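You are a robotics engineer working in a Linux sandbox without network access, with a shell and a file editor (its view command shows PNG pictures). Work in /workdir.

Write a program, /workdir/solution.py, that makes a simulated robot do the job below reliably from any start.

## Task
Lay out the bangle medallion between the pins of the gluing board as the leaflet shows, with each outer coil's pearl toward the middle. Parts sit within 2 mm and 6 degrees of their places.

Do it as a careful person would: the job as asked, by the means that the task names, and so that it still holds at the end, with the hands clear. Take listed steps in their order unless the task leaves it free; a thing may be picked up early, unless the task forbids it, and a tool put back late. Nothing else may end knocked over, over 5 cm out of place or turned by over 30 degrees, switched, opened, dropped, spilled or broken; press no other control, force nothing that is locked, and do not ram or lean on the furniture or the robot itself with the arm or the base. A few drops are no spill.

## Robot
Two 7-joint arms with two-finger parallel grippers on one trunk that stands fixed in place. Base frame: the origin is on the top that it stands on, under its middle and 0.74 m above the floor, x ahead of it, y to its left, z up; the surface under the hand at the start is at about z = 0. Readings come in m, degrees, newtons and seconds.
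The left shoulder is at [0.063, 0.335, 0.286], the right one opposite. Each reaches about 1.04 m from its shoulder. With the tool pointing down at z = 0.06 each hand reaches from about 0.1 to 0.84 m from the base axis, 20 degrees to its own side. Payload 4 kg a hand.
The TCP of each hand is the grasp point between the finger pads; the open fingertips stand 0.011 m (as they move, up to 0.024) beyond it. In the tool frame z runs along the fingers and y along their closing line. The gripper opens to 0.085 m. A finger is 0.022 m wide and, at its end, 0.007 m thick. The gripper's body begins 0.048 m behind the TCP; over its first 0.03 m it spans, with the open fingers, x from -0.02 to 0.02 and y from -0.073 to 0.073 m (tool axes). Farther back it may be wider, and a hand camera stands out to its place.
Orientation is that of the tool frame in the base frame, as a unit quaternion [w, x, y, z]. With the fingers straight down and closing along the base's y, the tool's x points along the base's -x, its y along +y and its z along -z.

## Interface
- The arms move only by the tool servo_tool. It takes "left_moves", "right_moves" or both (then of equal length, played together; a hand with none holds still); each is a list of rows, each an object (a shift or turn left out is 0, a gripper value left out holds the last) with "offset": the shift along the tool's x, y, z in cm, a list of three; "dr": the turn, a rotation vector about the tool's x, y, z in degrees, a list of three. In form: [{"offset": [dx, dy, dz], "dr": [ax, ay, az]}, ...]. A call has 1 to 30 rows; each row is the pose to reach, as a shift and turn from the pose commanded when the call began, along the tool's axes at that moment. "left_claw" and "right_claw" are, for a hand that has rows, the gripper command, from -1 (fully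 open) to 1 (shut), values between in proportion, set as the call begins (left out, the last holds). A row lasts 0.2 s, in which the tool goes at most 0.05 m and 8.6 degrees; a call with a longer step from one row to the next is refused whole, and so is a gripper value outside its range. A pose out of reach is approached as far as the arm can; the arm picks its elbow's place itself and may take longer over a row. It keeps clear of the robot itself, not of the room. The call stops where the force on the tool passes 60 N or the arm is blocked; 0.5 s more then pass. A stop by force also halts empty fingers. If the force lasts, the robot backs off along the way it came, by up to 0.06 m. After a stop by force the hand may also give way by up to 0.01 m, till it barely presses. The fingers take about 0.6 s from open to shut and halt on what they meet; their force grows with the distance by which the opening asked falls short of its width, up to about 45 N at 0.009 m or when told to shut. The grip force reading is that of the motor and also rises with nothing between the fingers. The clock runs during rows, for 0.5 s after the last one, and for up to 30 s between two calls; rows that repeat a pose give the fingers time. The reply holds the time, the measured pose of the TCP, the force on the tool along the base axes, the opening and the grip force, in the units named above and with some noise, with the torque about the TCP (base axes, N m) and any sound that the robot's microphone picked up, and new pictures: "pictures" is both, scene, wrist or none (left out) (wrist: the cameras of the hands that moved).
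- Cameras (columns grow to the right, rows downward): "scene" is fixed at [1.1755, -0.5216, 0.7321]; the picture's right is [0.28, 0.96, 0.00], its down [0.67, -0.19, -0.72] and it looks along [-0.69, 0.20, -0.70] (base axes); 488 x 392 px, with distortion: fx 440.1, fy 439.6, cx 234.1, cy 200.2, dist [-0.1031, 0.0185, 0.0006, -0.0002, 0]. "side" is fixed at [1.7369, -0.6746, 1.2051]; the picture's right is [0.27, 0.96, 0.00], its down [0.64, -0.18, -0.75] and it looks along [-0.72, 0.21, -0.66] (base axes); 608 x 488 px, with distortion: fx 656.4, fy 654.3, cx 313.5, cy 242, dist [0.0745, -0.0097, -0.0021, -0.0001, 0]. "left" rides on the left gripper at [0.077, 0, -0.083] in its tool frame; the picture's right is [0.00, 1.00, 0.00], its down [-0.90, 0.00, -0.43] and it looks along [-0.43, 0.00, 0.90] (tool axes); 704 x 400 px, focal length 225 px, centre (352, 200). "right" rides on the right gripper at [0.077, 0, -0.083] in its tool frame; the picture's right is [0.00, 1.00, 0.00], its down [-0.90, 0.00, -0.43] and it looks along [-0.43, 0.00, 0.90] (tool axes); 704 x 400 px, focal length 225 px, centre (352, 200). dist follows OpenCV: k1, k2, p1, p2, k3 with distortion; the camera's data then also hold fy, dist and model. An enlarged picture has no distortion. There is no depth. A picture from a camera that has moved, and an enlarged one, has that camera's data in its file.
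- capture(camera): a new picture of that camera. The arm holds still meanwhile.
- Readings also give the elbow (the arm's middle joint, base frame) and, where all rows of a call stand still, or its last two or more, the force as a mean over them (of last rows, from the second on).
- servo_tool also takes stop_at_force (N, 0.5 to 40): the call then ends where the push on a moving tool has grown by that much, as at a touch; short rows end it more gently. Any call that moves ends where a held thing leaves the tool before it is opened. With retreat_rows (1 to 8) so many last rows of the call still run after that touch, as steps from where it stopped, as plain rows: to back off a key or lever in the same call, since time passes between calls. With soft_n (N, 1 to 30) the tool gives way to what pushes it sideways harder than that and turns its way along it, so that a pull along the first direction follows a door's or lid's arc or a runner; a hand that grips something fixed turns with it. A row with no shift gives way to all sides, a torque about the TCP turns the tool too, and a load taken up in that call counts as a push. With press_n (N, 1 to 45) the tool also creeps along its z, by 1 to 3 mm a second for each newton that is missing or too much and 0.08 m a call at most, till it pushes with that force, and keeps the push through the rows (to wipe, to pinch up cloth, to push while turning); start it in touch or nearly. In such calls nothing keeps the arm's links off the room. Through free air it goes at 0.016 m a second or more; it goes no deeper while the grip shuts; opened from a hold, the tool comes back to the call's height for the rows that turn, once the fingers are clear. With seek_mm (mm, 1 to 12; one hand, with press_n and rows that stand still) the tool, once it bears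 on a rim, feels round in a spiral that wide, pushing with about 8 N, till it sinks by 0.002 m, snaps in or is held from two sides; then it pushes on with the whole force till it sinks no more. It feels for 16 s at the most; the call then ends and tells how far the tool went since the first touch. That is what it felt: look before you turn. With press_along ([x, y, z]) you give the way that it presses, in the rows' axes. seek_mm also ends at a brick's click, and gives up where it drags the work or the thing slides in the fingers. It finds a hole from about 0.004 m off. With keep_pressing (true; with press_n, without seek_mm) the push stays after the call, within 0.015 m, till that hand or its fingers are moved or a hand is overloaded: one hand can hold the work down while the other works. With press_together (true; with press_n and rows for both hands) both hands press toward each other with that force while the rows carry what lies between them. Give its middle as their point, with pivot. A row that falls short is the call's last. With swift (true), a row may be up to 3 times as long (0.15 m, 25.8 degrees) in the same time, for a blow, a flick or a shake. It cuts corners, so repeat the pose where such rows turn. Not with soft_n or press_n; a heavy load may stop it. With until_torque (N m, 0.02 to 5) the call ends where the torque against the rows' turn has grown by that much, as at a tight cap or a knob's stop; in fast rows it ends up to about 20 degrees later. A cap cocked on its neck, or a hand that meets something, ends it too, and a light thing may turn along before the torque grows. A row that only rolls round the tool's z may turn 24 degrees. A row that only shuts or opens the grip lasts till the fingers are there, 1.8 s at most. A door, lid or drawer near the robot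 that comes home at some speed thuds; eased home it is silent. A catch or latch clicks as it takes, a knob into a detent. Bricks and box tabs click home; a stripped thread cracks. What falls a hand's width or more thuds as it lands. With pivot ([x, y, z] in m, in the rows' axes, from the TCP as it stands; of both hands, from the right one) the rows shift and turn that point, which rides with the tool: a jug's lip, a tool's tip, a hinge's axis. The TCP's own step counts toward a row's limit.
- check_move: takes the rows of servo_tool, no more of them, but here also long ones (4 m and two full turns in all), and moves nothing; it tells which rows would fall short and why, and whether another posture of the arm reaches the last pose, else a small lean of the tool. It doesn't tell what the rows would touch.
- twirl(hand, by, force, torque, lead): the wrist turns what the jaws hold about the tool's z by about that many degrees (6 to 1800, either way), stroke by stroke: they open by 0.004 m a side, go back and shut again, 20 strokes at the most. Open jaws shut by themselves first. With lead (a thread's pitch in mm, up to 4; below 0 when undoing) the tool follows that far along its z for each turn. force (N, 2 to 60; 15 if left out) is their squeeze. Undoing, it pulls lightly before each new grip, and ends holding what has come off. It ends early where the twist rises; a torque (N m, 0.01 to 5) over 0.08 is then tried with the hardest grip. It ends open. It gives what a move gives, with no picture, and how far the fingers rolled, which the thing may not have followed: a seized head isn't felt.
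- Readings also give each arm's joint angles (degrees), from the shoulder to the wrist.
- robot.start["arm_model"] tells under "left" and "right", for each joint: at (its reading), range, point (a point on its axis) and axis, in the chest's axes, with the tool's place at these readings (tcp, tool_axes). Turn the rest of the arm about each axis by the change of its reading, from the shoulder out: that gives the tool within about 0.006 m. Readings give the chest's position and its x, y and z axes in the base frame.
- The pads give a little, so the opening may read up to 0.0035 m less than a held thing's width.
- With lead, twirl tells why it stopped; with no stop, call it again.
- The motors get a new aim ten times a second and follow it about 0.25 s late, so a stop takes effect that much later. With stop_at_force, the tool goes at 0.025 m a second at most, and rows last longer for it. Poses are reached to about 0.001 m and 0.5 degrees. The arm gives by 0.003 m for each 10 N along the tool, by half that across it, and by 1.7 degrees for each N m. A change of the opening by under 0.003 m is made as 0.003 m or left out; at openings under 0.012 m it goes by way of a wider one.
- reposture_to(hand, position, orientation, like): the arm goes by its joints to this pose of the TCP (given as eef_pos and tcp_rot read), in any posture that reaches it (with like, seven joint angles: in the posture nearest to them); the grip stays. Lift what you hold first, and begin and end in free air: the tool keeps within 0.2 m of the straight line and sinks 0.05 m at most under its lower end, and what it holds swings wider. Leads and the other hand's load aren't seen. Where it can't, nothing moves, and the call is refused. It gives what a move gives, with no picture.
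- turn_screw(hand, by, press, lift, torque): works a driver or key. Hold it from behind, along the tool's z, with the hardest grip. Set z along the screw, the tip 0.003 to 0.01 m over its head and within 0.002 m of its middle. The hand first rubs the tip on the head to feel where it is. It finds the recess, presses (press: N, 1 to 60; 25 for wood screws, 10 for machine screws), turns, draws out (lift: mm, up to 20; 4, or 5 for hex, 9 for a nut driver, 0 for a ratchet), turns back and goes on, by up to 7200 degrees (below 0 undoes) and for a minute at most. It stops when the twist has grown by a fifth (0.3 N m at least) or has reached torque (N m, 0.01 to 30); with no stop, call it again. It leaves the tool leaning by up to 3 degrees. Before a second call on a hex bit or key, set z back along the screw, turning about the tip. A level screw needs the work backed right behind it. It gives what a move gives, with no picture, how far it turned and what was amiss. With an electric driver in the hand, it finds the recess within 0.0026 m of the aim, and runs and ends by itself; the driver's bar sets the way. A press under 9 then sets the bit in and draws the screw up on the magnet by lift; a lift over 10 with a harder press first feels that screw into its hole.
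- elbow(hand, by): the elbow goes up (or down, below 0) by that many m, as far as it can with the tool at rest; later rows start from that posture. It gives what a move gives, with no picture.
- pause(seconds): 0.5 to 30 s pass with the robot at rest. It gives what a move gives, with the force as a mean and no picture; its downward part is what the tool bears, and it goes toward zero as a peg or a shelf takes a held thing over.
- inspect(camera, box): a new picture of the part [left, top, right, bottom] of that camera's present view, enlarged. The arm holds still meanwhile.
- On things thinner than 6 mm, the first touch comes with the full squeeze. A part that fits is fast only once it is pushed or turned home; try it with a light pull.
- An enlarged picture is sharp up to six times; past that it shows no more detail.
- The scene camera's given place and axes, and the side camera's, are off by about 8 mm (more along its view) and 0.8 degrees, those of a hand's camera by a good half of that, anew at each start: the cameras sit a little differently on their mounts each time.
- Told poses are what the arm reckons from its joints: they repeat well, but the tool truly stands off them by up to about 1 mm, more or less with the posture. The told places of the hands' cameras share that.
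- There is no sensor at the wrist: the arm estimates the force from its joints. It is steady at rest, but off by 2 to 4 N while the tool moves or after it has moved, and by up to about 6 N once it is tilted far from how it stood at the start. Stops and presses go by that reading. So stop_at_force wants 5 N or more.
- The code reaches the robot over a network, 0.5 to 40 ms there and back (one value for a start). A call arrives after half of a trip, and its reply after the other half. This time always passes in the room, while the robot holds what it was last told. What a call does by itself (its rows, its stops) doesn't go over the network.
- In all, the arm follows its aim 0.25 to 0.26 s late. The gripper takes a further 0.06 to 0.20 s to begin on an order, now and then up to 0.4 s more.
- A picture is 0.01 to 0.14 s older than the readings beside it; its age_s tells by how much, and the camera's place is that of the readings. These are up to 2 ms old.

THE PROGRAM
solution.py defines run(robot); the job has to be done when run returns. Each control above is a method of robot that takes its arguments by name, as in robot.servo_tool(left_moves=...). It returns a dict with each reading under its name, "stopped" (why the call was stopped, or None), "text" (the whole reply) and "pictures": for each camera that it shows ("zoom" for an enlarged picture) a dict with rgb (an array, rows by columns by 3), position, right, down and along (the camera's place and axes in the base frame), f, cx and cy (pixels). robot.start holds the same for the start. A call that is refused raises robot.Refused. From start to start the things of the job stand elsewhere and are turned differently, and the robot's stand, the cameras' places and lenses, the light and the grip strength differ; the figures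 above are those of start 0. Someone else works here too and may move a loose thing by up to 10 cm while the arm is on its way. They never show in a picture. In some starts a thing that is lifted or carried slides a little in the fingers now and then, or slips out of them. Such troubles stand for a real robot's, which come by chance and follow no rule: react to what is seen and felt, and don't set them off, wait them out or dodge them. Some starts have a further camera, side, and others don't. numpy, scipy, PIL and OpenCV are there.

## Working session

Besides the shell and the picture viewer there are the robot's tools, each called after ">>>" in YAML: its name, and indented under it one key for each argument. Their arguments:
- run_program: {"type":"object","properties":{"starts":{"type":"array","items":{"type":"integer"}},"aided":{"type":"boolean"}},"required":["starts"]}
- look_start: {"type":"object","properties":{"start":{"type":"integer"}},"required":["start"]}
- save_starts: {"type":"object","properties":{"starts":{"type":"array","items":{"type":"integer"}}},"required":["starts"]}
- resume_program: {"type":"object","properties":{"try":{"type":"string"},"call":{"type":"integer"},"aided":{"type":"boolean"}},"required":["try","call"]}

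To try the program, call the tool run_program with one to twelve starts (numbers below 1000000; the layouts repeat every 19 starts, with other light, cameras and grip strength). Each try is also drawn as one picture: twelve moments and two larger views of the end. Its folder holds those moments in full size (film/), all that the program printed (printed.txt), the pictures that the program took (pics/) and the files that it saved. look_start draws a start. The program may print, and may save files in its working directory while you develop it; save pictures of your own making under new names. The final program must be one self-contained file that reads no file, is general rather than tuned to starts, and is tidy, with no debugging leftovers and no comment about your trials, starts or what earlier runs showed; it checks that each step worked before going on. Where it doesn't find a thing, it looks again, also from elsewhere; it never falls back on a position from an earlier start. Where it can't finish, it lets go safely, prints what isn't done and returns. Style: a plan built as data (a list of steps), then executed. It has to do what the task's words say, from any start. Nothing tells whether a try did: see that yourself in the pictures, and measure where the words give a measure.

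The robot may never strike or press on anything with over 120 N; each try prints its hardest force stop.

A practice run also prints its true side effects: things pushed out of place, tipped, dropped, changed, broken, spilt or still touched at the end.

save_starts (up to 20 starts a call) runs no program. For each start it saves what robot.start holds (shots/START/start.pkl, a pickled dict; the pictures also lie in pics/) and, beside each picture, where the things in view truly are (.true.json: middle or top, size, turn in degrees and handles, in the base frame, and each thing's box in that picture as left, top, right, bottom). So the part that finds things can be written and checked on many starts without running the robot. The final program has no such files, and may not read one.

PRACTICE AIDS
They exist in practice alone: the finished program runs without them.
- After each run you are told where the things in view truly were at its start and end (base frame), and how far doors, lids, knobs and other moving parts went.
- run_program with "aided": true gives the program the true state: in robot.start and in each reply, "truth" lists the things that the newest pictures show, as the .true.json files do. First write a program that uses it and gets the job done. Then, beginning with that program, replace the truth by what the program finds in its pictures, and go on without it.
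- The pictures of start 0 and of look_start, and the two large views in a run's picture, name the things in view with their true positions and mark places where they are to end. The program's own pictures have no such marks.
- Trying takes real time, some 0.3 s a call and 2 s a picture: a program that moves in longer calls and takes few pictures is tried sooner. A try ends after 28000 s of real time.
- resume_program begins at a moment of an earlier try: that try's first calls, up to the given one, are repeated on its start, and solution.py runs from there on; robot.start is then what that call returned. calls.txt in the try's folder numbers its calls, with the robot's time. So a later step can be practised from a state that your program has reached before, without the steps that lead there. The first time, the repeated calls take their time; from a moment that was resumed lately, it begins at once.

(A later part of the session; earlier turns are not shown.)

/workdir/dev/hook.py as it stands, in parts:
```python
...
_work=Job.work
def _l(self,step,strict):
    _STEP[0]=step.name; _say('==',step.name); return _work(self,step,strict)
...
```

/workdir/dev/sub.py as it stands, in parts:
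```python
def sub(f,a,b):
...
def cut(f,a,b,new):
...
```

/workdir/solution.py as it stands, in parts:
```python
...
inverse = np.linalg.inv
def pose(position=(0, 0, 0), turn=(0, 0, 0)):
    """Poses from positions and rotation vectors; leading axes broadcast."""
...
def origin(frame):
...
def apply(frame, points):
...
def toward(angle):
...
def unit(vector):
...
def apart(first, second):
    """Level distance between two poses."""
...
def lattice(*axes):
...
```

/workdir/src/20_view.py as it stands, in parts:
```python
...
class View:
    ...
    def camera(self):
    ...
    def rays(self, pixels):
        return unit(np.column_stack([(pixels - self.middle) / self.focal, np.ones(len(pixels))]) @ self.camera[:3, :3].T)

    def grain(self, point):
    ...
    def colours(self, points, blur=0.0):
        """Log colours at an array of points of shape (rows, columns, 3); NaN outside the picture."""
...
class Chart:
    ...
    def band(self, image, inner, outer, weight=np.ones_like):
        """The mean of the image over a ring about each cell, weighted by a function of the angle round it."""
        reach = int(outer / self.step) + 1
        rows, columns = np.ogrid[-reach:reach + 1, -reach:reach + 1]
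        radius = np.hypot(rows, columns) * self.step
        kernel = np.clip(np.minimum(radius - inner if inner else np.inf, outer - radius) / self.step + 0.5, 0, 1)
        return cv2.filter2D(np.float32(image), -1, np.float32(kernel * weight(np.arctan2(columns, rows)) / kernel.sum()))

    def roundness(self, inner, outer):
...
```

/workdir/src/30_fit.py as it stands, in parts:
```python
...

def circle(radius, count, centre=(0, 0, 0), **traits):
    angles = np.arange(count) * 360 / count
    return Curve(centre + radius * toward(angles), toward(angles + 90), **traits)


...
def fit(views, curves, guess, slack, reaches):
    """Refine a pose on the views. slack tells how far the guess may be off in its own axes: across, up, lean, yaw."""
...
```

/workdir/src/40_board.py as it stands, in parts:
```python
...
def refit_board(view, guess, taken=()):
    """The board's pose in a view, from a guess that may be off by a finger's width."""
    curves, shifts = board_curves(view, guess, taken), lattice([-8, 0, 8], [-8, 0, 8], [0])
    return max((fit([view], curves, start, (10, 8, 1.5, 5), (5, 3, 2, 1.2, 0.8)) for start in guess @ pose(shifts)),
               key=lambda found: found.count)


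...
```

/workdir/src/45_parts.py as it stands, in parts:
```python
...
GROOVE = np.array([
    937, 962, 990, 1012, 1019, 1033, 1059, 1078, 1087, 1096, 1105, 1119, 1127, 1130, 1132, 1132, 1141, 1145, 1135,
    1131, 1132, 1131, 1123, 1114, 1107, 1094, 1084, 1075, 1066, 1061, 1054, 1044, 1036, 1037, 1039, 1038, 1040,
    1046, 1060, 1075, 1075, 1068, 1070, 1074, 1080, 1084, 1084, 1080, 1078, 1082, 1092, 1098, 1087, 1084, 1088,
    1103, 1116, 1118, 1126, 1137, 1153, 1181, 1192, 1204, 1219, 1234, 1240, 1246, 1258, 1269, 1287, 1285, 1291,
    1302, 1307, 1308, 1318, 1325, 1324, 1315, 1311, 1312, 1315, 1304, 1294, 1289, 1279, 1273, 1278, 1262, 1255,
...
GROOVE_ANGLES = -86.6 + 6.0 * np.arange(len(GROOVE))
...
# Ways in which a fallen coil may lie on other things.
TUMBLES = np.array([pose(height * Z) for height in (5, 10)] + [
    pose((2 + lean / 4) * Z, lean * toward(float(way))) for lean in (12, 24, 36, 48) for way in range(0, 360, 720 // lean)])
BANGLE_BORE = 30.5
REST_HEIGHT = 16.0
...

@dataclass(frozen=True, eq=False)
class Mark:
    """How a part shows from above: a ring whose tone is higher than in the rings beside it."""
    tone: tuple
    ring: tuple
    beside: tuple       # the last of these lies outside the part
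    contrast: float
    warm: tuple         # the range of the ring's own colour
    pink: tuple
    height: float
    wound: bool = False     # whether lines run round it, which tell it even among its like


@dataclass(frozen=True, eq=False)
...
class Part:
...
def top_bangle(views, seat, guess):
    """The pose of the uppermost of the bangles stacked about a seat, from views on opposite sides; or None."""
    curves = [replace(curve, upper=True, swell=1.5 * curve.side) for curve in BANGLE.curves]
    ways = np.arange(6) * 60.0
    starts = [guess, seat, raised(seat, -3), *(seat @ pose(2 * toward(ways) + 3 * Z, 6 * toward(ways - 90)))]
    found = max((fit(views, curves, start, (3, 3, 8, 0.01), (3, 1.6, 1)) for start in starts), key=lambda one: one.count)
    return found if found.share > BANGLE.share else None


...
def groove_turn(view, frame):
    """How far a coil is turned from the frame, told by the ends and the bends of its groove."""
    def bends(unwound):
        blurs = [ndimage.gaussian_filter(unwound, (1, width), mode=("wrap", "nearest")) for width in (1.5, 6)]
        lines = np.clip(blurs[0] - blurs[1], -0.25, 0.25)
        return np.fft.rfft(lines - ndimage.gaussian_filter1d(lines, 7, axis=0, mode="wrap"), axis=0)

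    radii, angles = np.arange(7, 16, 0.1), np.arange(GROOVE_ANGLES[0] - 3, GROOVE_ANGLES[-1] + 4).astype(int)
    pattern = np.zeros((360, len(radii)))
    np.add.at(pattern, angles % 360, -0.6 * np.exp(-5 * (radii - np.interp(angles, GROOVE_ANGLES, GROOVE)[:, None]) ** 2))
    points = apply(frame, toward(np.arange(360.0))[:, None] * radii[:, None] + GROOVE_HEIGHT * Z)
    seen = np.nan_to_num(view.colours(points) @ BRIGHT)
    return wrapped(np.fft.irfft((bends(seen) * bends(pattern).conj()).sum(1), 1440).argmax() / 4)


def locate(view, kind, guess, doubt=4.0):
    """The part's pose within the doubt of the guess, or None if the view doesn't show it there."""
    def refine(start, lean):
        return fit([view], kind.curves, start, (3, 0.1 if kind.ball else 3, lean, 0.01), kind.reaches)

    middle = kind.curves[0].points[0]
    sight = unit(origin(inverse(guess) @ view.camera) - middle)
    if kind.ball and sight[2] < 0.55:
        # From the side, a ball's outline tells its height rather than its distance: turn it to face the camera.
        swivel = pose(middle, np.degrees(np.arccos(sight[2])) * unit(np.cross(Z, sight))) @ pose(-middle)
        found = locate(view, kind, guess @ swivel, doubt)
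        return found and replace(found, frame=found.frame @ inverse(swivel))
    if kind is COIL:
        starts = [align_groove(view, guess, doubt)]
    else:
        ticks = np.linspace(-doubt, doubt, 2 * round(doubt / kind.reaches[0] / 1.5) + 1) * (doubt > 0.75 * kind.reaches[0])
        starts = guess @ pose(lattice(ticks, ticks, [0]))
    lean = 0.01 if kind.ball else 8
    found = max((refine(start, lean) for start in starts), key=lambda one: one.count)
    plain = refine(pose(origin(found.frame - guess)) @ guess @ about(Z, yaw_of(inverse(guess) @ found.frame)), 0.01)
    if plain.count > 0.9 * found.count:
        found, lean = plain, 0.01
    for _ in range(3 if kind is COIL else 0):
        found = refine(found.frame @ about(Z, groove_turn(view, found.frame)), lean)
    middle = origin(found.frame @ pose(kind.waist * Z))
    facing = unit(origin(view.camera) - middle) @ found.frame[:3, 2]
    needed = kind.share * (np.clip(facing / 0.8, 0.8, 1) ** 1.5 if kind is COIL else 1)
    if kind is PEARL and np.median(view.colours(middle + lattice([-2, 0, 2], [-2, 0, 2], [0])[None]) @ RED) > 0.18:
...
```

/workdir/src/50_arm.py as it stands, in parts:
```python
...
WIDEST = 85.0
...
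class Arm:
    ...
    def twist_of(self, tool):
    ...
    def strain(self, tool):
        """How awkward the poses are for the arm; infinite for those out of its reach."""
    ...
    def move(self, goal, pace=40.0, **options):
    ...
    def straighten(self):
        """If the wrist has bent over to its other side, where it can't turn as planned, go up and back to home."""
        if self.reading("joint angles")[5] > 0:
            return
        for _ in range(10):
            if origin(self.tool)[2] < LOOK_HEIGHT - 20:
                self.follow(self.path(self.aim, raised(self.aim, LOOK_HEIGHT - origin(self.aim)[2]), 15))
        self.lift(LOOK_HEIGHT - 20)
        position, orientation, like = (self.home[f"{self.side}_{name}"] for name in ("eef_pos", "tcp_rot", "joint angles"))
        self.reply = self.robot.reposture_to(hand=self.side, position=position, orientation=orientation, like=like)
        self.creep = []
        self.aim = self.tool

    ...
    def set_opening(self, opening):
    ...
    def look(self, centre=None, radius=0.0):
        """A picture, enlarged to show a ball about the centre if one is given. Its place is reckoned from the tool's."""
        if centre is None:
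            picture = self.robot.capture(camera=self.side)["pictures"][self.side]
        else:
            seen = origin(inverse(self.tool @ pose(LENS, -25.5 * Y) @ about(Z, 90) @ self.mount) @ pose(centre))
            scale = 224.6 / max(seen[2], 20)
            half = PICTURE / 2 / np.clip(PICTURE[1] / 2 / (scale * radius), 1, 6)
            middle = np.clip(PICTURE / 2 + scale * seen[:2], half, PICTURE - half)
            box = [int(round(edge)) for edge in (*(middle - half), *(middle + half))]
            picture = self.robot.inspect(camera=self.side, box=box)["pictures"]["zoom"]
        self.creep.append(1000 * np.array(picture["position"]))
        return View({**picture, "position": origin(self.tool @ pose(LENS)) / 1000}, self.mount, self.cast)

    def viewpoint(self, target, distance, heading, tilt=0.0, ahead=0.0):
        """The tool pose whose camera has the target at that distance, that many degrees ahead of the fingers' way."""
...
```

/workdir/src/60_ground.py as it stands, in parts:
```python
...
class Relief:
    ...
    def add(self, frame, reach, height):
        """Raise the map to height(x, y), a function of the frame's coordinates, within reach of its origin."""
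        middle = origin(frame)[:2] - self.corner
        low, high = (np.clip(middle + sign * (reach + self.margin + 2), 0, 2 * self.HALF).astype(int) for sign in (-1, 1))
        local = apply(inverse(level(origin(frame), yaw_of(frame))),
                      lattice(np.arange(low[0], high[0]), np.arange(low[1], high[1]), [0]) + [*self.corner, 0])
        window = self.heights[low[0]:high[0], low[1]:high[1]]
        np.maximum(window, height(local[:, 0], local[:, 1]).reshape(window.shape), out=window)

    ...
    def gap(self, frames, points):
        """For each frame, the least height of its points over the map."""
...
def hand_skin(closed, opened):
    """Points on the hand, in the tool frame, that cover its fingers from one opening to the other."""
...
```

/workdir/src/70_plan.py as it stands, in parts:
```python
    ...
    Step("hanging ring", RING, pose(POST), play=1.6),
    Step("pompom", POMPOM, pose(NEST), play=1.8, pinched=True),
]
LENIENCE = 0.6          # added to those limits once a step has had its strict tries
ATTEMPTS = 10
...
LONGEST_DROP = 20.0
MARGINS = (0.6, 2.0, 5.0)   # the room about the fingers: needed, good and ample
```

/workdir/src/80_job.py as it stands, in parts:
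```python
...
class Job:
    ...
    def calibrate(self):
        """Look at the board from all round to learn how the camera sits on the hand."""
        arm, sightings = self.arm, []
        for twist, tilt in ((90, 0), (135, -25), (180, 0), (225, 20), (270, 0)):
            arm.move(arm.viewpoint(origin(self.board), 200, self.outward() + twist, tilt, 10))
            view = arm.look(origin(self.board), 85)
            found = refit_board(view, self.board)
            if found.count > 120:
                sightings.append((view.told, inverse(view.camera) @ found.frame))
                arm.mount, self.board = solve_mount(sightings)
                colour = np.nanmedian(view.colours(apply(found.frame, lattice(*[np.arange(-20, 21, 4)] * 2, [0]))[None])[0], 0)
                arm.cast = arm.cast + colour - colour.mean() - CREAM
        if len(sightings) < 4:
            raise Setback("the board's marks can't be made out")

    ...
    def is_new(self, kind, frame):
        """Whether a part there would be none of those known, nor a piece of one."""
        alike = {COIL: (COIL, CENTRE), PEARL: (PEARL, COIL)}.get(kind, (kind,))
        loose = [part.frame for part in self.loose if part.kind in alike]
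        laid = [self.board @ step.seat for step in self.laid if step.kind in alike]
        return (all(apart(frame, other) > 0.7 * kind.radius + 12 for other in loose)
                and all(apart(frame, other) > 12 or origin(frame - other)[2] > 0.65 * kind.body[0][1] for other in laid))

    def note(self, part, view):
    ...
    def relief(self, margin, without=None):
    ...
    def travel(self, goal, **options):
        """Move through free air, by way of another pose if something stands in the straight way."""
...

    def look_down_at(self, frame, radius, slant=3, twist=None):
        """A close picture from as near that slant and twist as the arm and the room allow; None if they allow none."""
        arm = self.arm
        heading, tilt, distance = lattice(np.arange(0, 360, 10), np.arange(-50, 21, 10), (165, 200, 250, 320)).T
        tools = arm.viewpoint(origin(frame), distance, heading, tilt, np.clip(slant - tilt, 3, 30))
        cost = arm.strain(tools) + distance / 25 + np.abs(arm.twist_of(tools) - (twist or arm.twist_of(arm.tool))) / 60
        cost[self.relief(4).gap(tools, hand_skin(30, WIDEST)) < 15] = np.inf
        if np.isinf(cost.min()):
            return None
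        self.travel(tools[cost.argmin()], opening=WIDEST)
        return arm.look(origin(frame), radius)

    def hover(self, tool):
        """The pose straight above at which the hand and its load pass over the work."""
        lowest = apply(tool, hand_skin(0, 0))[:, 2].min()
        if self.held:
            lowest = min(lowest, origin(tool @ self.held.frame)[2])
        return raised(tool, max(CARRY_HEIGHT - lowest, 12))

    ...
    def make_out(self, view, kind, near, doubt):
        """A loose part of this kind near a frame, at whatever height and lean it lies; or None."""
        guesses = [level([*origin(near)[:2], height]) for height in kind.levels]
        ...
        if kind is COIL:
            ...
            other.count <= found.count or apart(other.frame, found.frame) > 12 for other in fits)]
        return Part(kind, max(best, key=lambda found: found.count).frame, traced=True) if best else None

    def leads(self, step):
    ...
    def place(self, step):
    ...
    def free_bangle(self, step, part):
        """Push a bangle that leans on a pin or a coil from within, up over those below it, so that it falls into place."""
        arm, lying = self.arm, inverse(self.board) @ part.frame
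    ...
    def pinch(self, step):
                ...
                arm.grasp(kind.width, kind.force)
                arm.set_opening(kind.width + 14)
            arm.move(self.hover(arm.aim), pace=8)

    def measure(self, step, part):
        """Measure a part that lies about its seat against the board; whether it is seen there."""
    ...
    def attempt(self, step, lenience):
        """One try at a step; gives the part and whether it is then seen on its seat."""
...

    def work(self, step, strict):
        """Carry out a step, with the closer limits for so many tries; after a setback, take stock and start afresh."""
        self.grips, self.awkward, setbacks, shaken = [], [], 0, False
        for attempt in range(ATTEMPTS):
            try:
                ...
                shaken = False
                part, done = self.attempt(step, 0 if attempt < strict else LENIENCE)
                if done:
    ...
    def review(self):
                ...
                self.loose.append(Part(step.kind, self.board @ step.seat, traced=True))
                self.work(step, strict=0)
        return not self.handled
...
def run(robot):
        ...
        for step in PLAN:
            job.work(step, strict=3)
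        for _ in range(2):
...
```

```bash
cd /workdir/dev; cp -r ../src ../dev/src_030; cat > e.py <<'E'
from sub import *
sub('20_view.py','''        return unit(np.column_stack([(pixels - self.middle) / self.focal, np.ones(len(pixels))]) @ self.camera[:3, :3].T)
''','''        flat = (pixels - self.middle) / self.focal
        return unit(np.column_stack([flat, np.ones(len(pixels))]) @ self.camera[:3, :3].T)
''')
sub('20_view.py','''        return cv2.filter2D(np.float32(image), -1, np.float32(kernel * weight(np.arctan2(columns, rows)) / kernel.sum()))
''','''        kernel = kernel * weight(np.arctan2(columns, rows)) / kernel.sum()
        return cv2.filter2D(np.float32(image), -1, np.float32(kernel))
''')
sub('45_parts.py','''TUMBLES = np.array([pose(height * Z) for height in (5, 10)] + [
    pose((2 + lean / 4) * Z, lean * toward(float(way))) for lean in (12, 24, 36, 48) for way in range(0, 360, 720 // lean)])
''','''TUMBLES = np.array([pose(5 * Z), pose(10 * Z)] + [
    pose((2 + lean / 4) * Z, lean * toward(way)) for lean in (12, 24, 36, 48) for way in range(0, 360, 720 // lean)])
''')
sub('45_parts.py','''    found = max((fit(views, curves, start, (3, 3, 8, 0.01), (3, 1.6, 1)) for start in starts), key=lambda one: one.count)
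''','''    found = best_fit(fit(views, curves, start, (3, 3, 8, 0.01), (3, 1.6, 1)) for start in starts)
''')
sub('45_parts.py','''    found = max((refine(start, lean) for start in starts), key=lambda one: one.count)
''','''    found = best_fit(refine(start, lean) for start in starts)
''')
sub('40_board.py','''    return max((fit([view], curves, start, (10, 8, 1.5, 5), (5, 3, 2, 1.2, 0.8)) for start in guess @ pose(shifts)),
               key=lambda found: found.count)
''','''    return best_fit(fit([view], curves, start, (10, 8, 1.5, 5), (5, 3, 2, 1.2, 0.8)) for start in guess @ pose(shifts))
''')
sub('80_job.py','''        return Part(kind, max(best, key=lambda found: found.count).frame, traced=True) if best else None
''','''        return Part(kind, best_fit(best).frame, traced=True) if best else None
''')
sub('30_fit.py','''def circle(radius''','''def best_fit(fits):
    return max(fits, key=lambda found: found.count)


def circle(radius''')
sub('45_parts.py','''    np.add.at(pattern, angles % 360, -0.6 * np.exp(-5 * (radii - np.interp(angles, GROOVE_ANGLES, GROOVE)[:, None]) ** 2))
''','''    beside = radii - np.interp(angles, GROOVE_ANGLES, GROOVE)[:, None]
    np.add.at(pattern, angles % 360, -0.6 * np.exp(-5 * beside ** 2))
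''')
sub('45_parts.py','''        ticks = np.linspace(-doubt, doubt, 2 * round(doubt / kind.reaches[0] / 1.5) + 1) * (doubt > 0.75 * kind.reaches[0])
''','''        count = round(doubt / kind.reaches[0] / 1.5)
        ticks = np.arange(-count, count + 1) * doubt / max(count, 1)
''')
sub('45_parts.py','''    middle = kind.curves[0].points[0]
    sight = unit(origin(inverse(guess) @ view.camera) - middle)
''','''    hub = kind.curves[0].points[0]
    sight = unit(origin(inverse(guess) @ view.camera) - hub)
''')
sub('45_parts.py','''pose(middle, np.degrees(np.arccos(sight[2])) * unit(np.cross(Z, sight))) @ pose(-middle)''','''pose(hub, np.degrees(np.arccos(sight[2])) * unit(np.cross(Z, sight))) @ pose(-hub)''')
sub('50_arm.py','''        position, orientation, like = (self.home[f"{self.side}_{name}"] for name in ("eef_pos", "tcp_rot", "joint angles"))
        self.reply = self.robot.reposture_to(hand=self.side, position=position, orientation=orientation, like=like)
''','''        place, turn, joints = (self.home[f"{self.side}_{name}"] for name in ("eef_pos", "tcp_rot", "joint angles"))
        self.reply = self.robot.reposture_to(hand=self.side, position=place, orientation=turn, like=joints)
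''')
sub('50_arm.py','''"""A picture, enlarged to show a ball about the centre if one is given. Its place is reckoned from the tool's."""''','''"""A picture from the hand, enlarged to show a ball about the centre if one is given."""''')
sub('60_ground.py','''        middle = origin(frame)[:2] - self.corner
        low, high = (np.clip(middle + sign * (reach + self.margin + 2), 0, 2 * self.HALF).astype(int) for sign in (-1, 1))
''','''        middle, reach = origin(frame)[:2] - self.corner, reach + self.margin + 2
        low, high = np.clip([middle - reach, middle + reach], 0, 2 * self.HALF).astype(int)
''')
sub('80_job.py','''                colour = np.nanmedian(view.colours(apply(found.frame, lattice(*[np.arange(-20, 21, 4)] * 2, [0]))[None])[0], 0)
''','''                patch = apply(found.frame, lattice(*[np.arange(-20, 21, 4)] * 2, [0]))
                colour = np.nanmedian(view.colours(patch[None])[0], 0)
''')
sub('80_job.py','''        return (all(apart(frame, other) > 0.7 * kind.radius + 12 for other in loose)
                and all(apart(frame, other) > 12 or origin(frame - other)[2] > 0.65 * kind.body[0][1] for other in laid))
''','''        on_top = 0.65 * kind.body[0][1]
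        return (all(apart(frame, other) > 0.7 * kind.radius + 12 for other in loose)
                and all(apart(frame, other) > 12 or origin(frame - other)[2] > on_top for other in laid))
''')
sub('80_job.py','''"""Push a bangle that leans on a pin or a coil from within, up over those below it, so that it falls into place."""''','''"""Push a bangle that leans on a pin or a coil from within, up over those below it, till it falls home."""''')
# plan
cut('70_plan.py','@dataclass','DISC =','''@dataclass(frozen=True, eq=False)
class Step:
    name: str
    kind: Kind
    seat: np.ndarray        # in the board's frame
    play: float             # how far it may be seen to lie beside its seat
    rise: float = 2.0       # and how far over or under it
    keyed: bool = False     # whether its turn matters
    pinched: bool = False   # whether it is centred with the fingers once it is down
    covered: bool = False   # whether later parts hide it


''')
sub('70_plan.py','play=1.8, pinched=True','play=1.3, pinched=True')
cut('70_plan.py','LENIENCE =','MARGINS =','''LENIENCES = (0, 0, 0, 0.2, 0.4, 0.6, 0.6, 0.6, 0.6, 0.6)    # added to those limits, attempt by attempt
CARRY_HEIGHT = 48.0                     # of the fingertips or of the foot of what they hold
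APPROACHES = ((13.0, 0), (5.0, 10))     # the opening beyond the part's width as the fingers come, and its cost
RELEASE_ROOM = 4.0                      # the same as they go
LONGEST_DROP = 20.0
''')
sub('70_plan.py','MARGINS = (0.6, 2.0, 5.0)   #','MARGINS = (0.6, 2.0, 5.0)               #')
sub('80_job.py','''    def work(self, step, strict):
        """Carry out a step, with the closer limits for so many tries; after a setback, take stock and start afresh."""
''','''    def work(self, step, leniences):
        """Carry out a step in as many attempts as there are leniences; after a setback, take stock and start afresh."""
''')
sub('80_job.py','for attempt in range(ATTEMPTS):','for lenience in leniences:')
sub('80_job.py','self.attempt(step, 0 if attempt < strict else LENIENCE)','self.attempt(step, lenience)')
sub('80_job.py','self.work(step, strict=0)','self.work(step, [max(LENIENCES)] * 6)')
sub('80_job.py','job.work(step, strict=3)','job.work(step, LENIENCES)')
cut('80_job.py','    def look_down_at(','    def hover(','''    def go_over(self, frame, slant=3, twist=None):
        """Bring the camera close over a frame, as near that slant and twist as there is room for; whether there is."""
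        arm = self.arm
        heading, tilt, distance = lattice(np.arange(0, 360, 10), np.arange(-50, 21, 10), (165, 200, 250, 320)).T
        tools = arm.viewpoint(origin(frame), distance, heading, tilt, np.clip(slant - tilt, 3, 30))
        cost = arm.strain(tools) + distance / 25 + np.abs(arm.twist_of(tools) - (twist or arm.twist_of(arm.tool))) / 60
        cost[self.relief(4).gap(tools, hand_skin(30, WIDEST)) < 15] = np.inf
        if np.isfinite(cost.min()):
            self.travel(tools[cost.argmin()], opening=WIDEST)
        return np.isfinite(cost.min())

    def look_down_at(self, frame, radius, slant=3, twist=None):
        return self.arm.look(origin(frame), radius) if self.go_over(frame, slant, twist) else None

''')
sub('80_job.py','''                arm.set_opening(kind.width + 14)
            arm.move(self.hover(arm.aim), pace=8)
''','''                arm.set_opening(kind.width + 14)
            arm.move(self.hover(arm.aim), pace=8)
        self.go_over(self.board @ step.seat)
''')
E
python e.py; cd ..; sed -i 's/def _l(self,step,strict):/def _l(self,step,strict):/' dev/hook.py; awk 'length>120{print FILENAME":"FNR": "length}' src/*.py; dev/build.sh final; python - <<'E'
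import numpy as np
for r0 in (3,2,6):
  for doubt in (4.,14.):
    a=np.linspace(-doubt, doubt, 2 * round(doubt / r0 / 1.5) + 1) * (doubt > 0.75 * r0)
    c=round(doubt/r0/1.5); b=np.arange(-c,c+1)*doubt/max(c,1); print(r0,doubt,np.allclose(a,b))
E
tail -c 300 solution.py | cat -A | tail -5
```

```text
1477 solution.py
3 4.0 True
3 14.0 True
2 4.0 True
2 14.0 True
6 4.0 True
6 14.0 True
    job.retire()$
    left = [step.name for step in PLAN if step not in job.laid or step in job.doubtful]$
    print(f"Not done, or not seen to be: {', '.join(left)}." if left else "The medallion is laid out.")$
$
$
```

```bash
cd /workdir; cat > dev/build.sh <<'E'
#!/bin/bash
# build.sh final | dev [extra.py]
cd /workdir
if [ "$1" = final ]; then printf '%s\n' "$(cat src/*.py)" > solution.py; else cat src/*.py $2 dev/hook.py > solution.py; fi
python -m py_compile solution.py && wc -l solution.py
E
dev/build.sh final; grep -n -i -E 'trial|debug|TODO|start [0-9]|run [0-9]|open\(|truth' solution.py; md5sum solution.py
```

```text
1475 solution.py
826ae30737189b13b029630f80437687  solution.py
```

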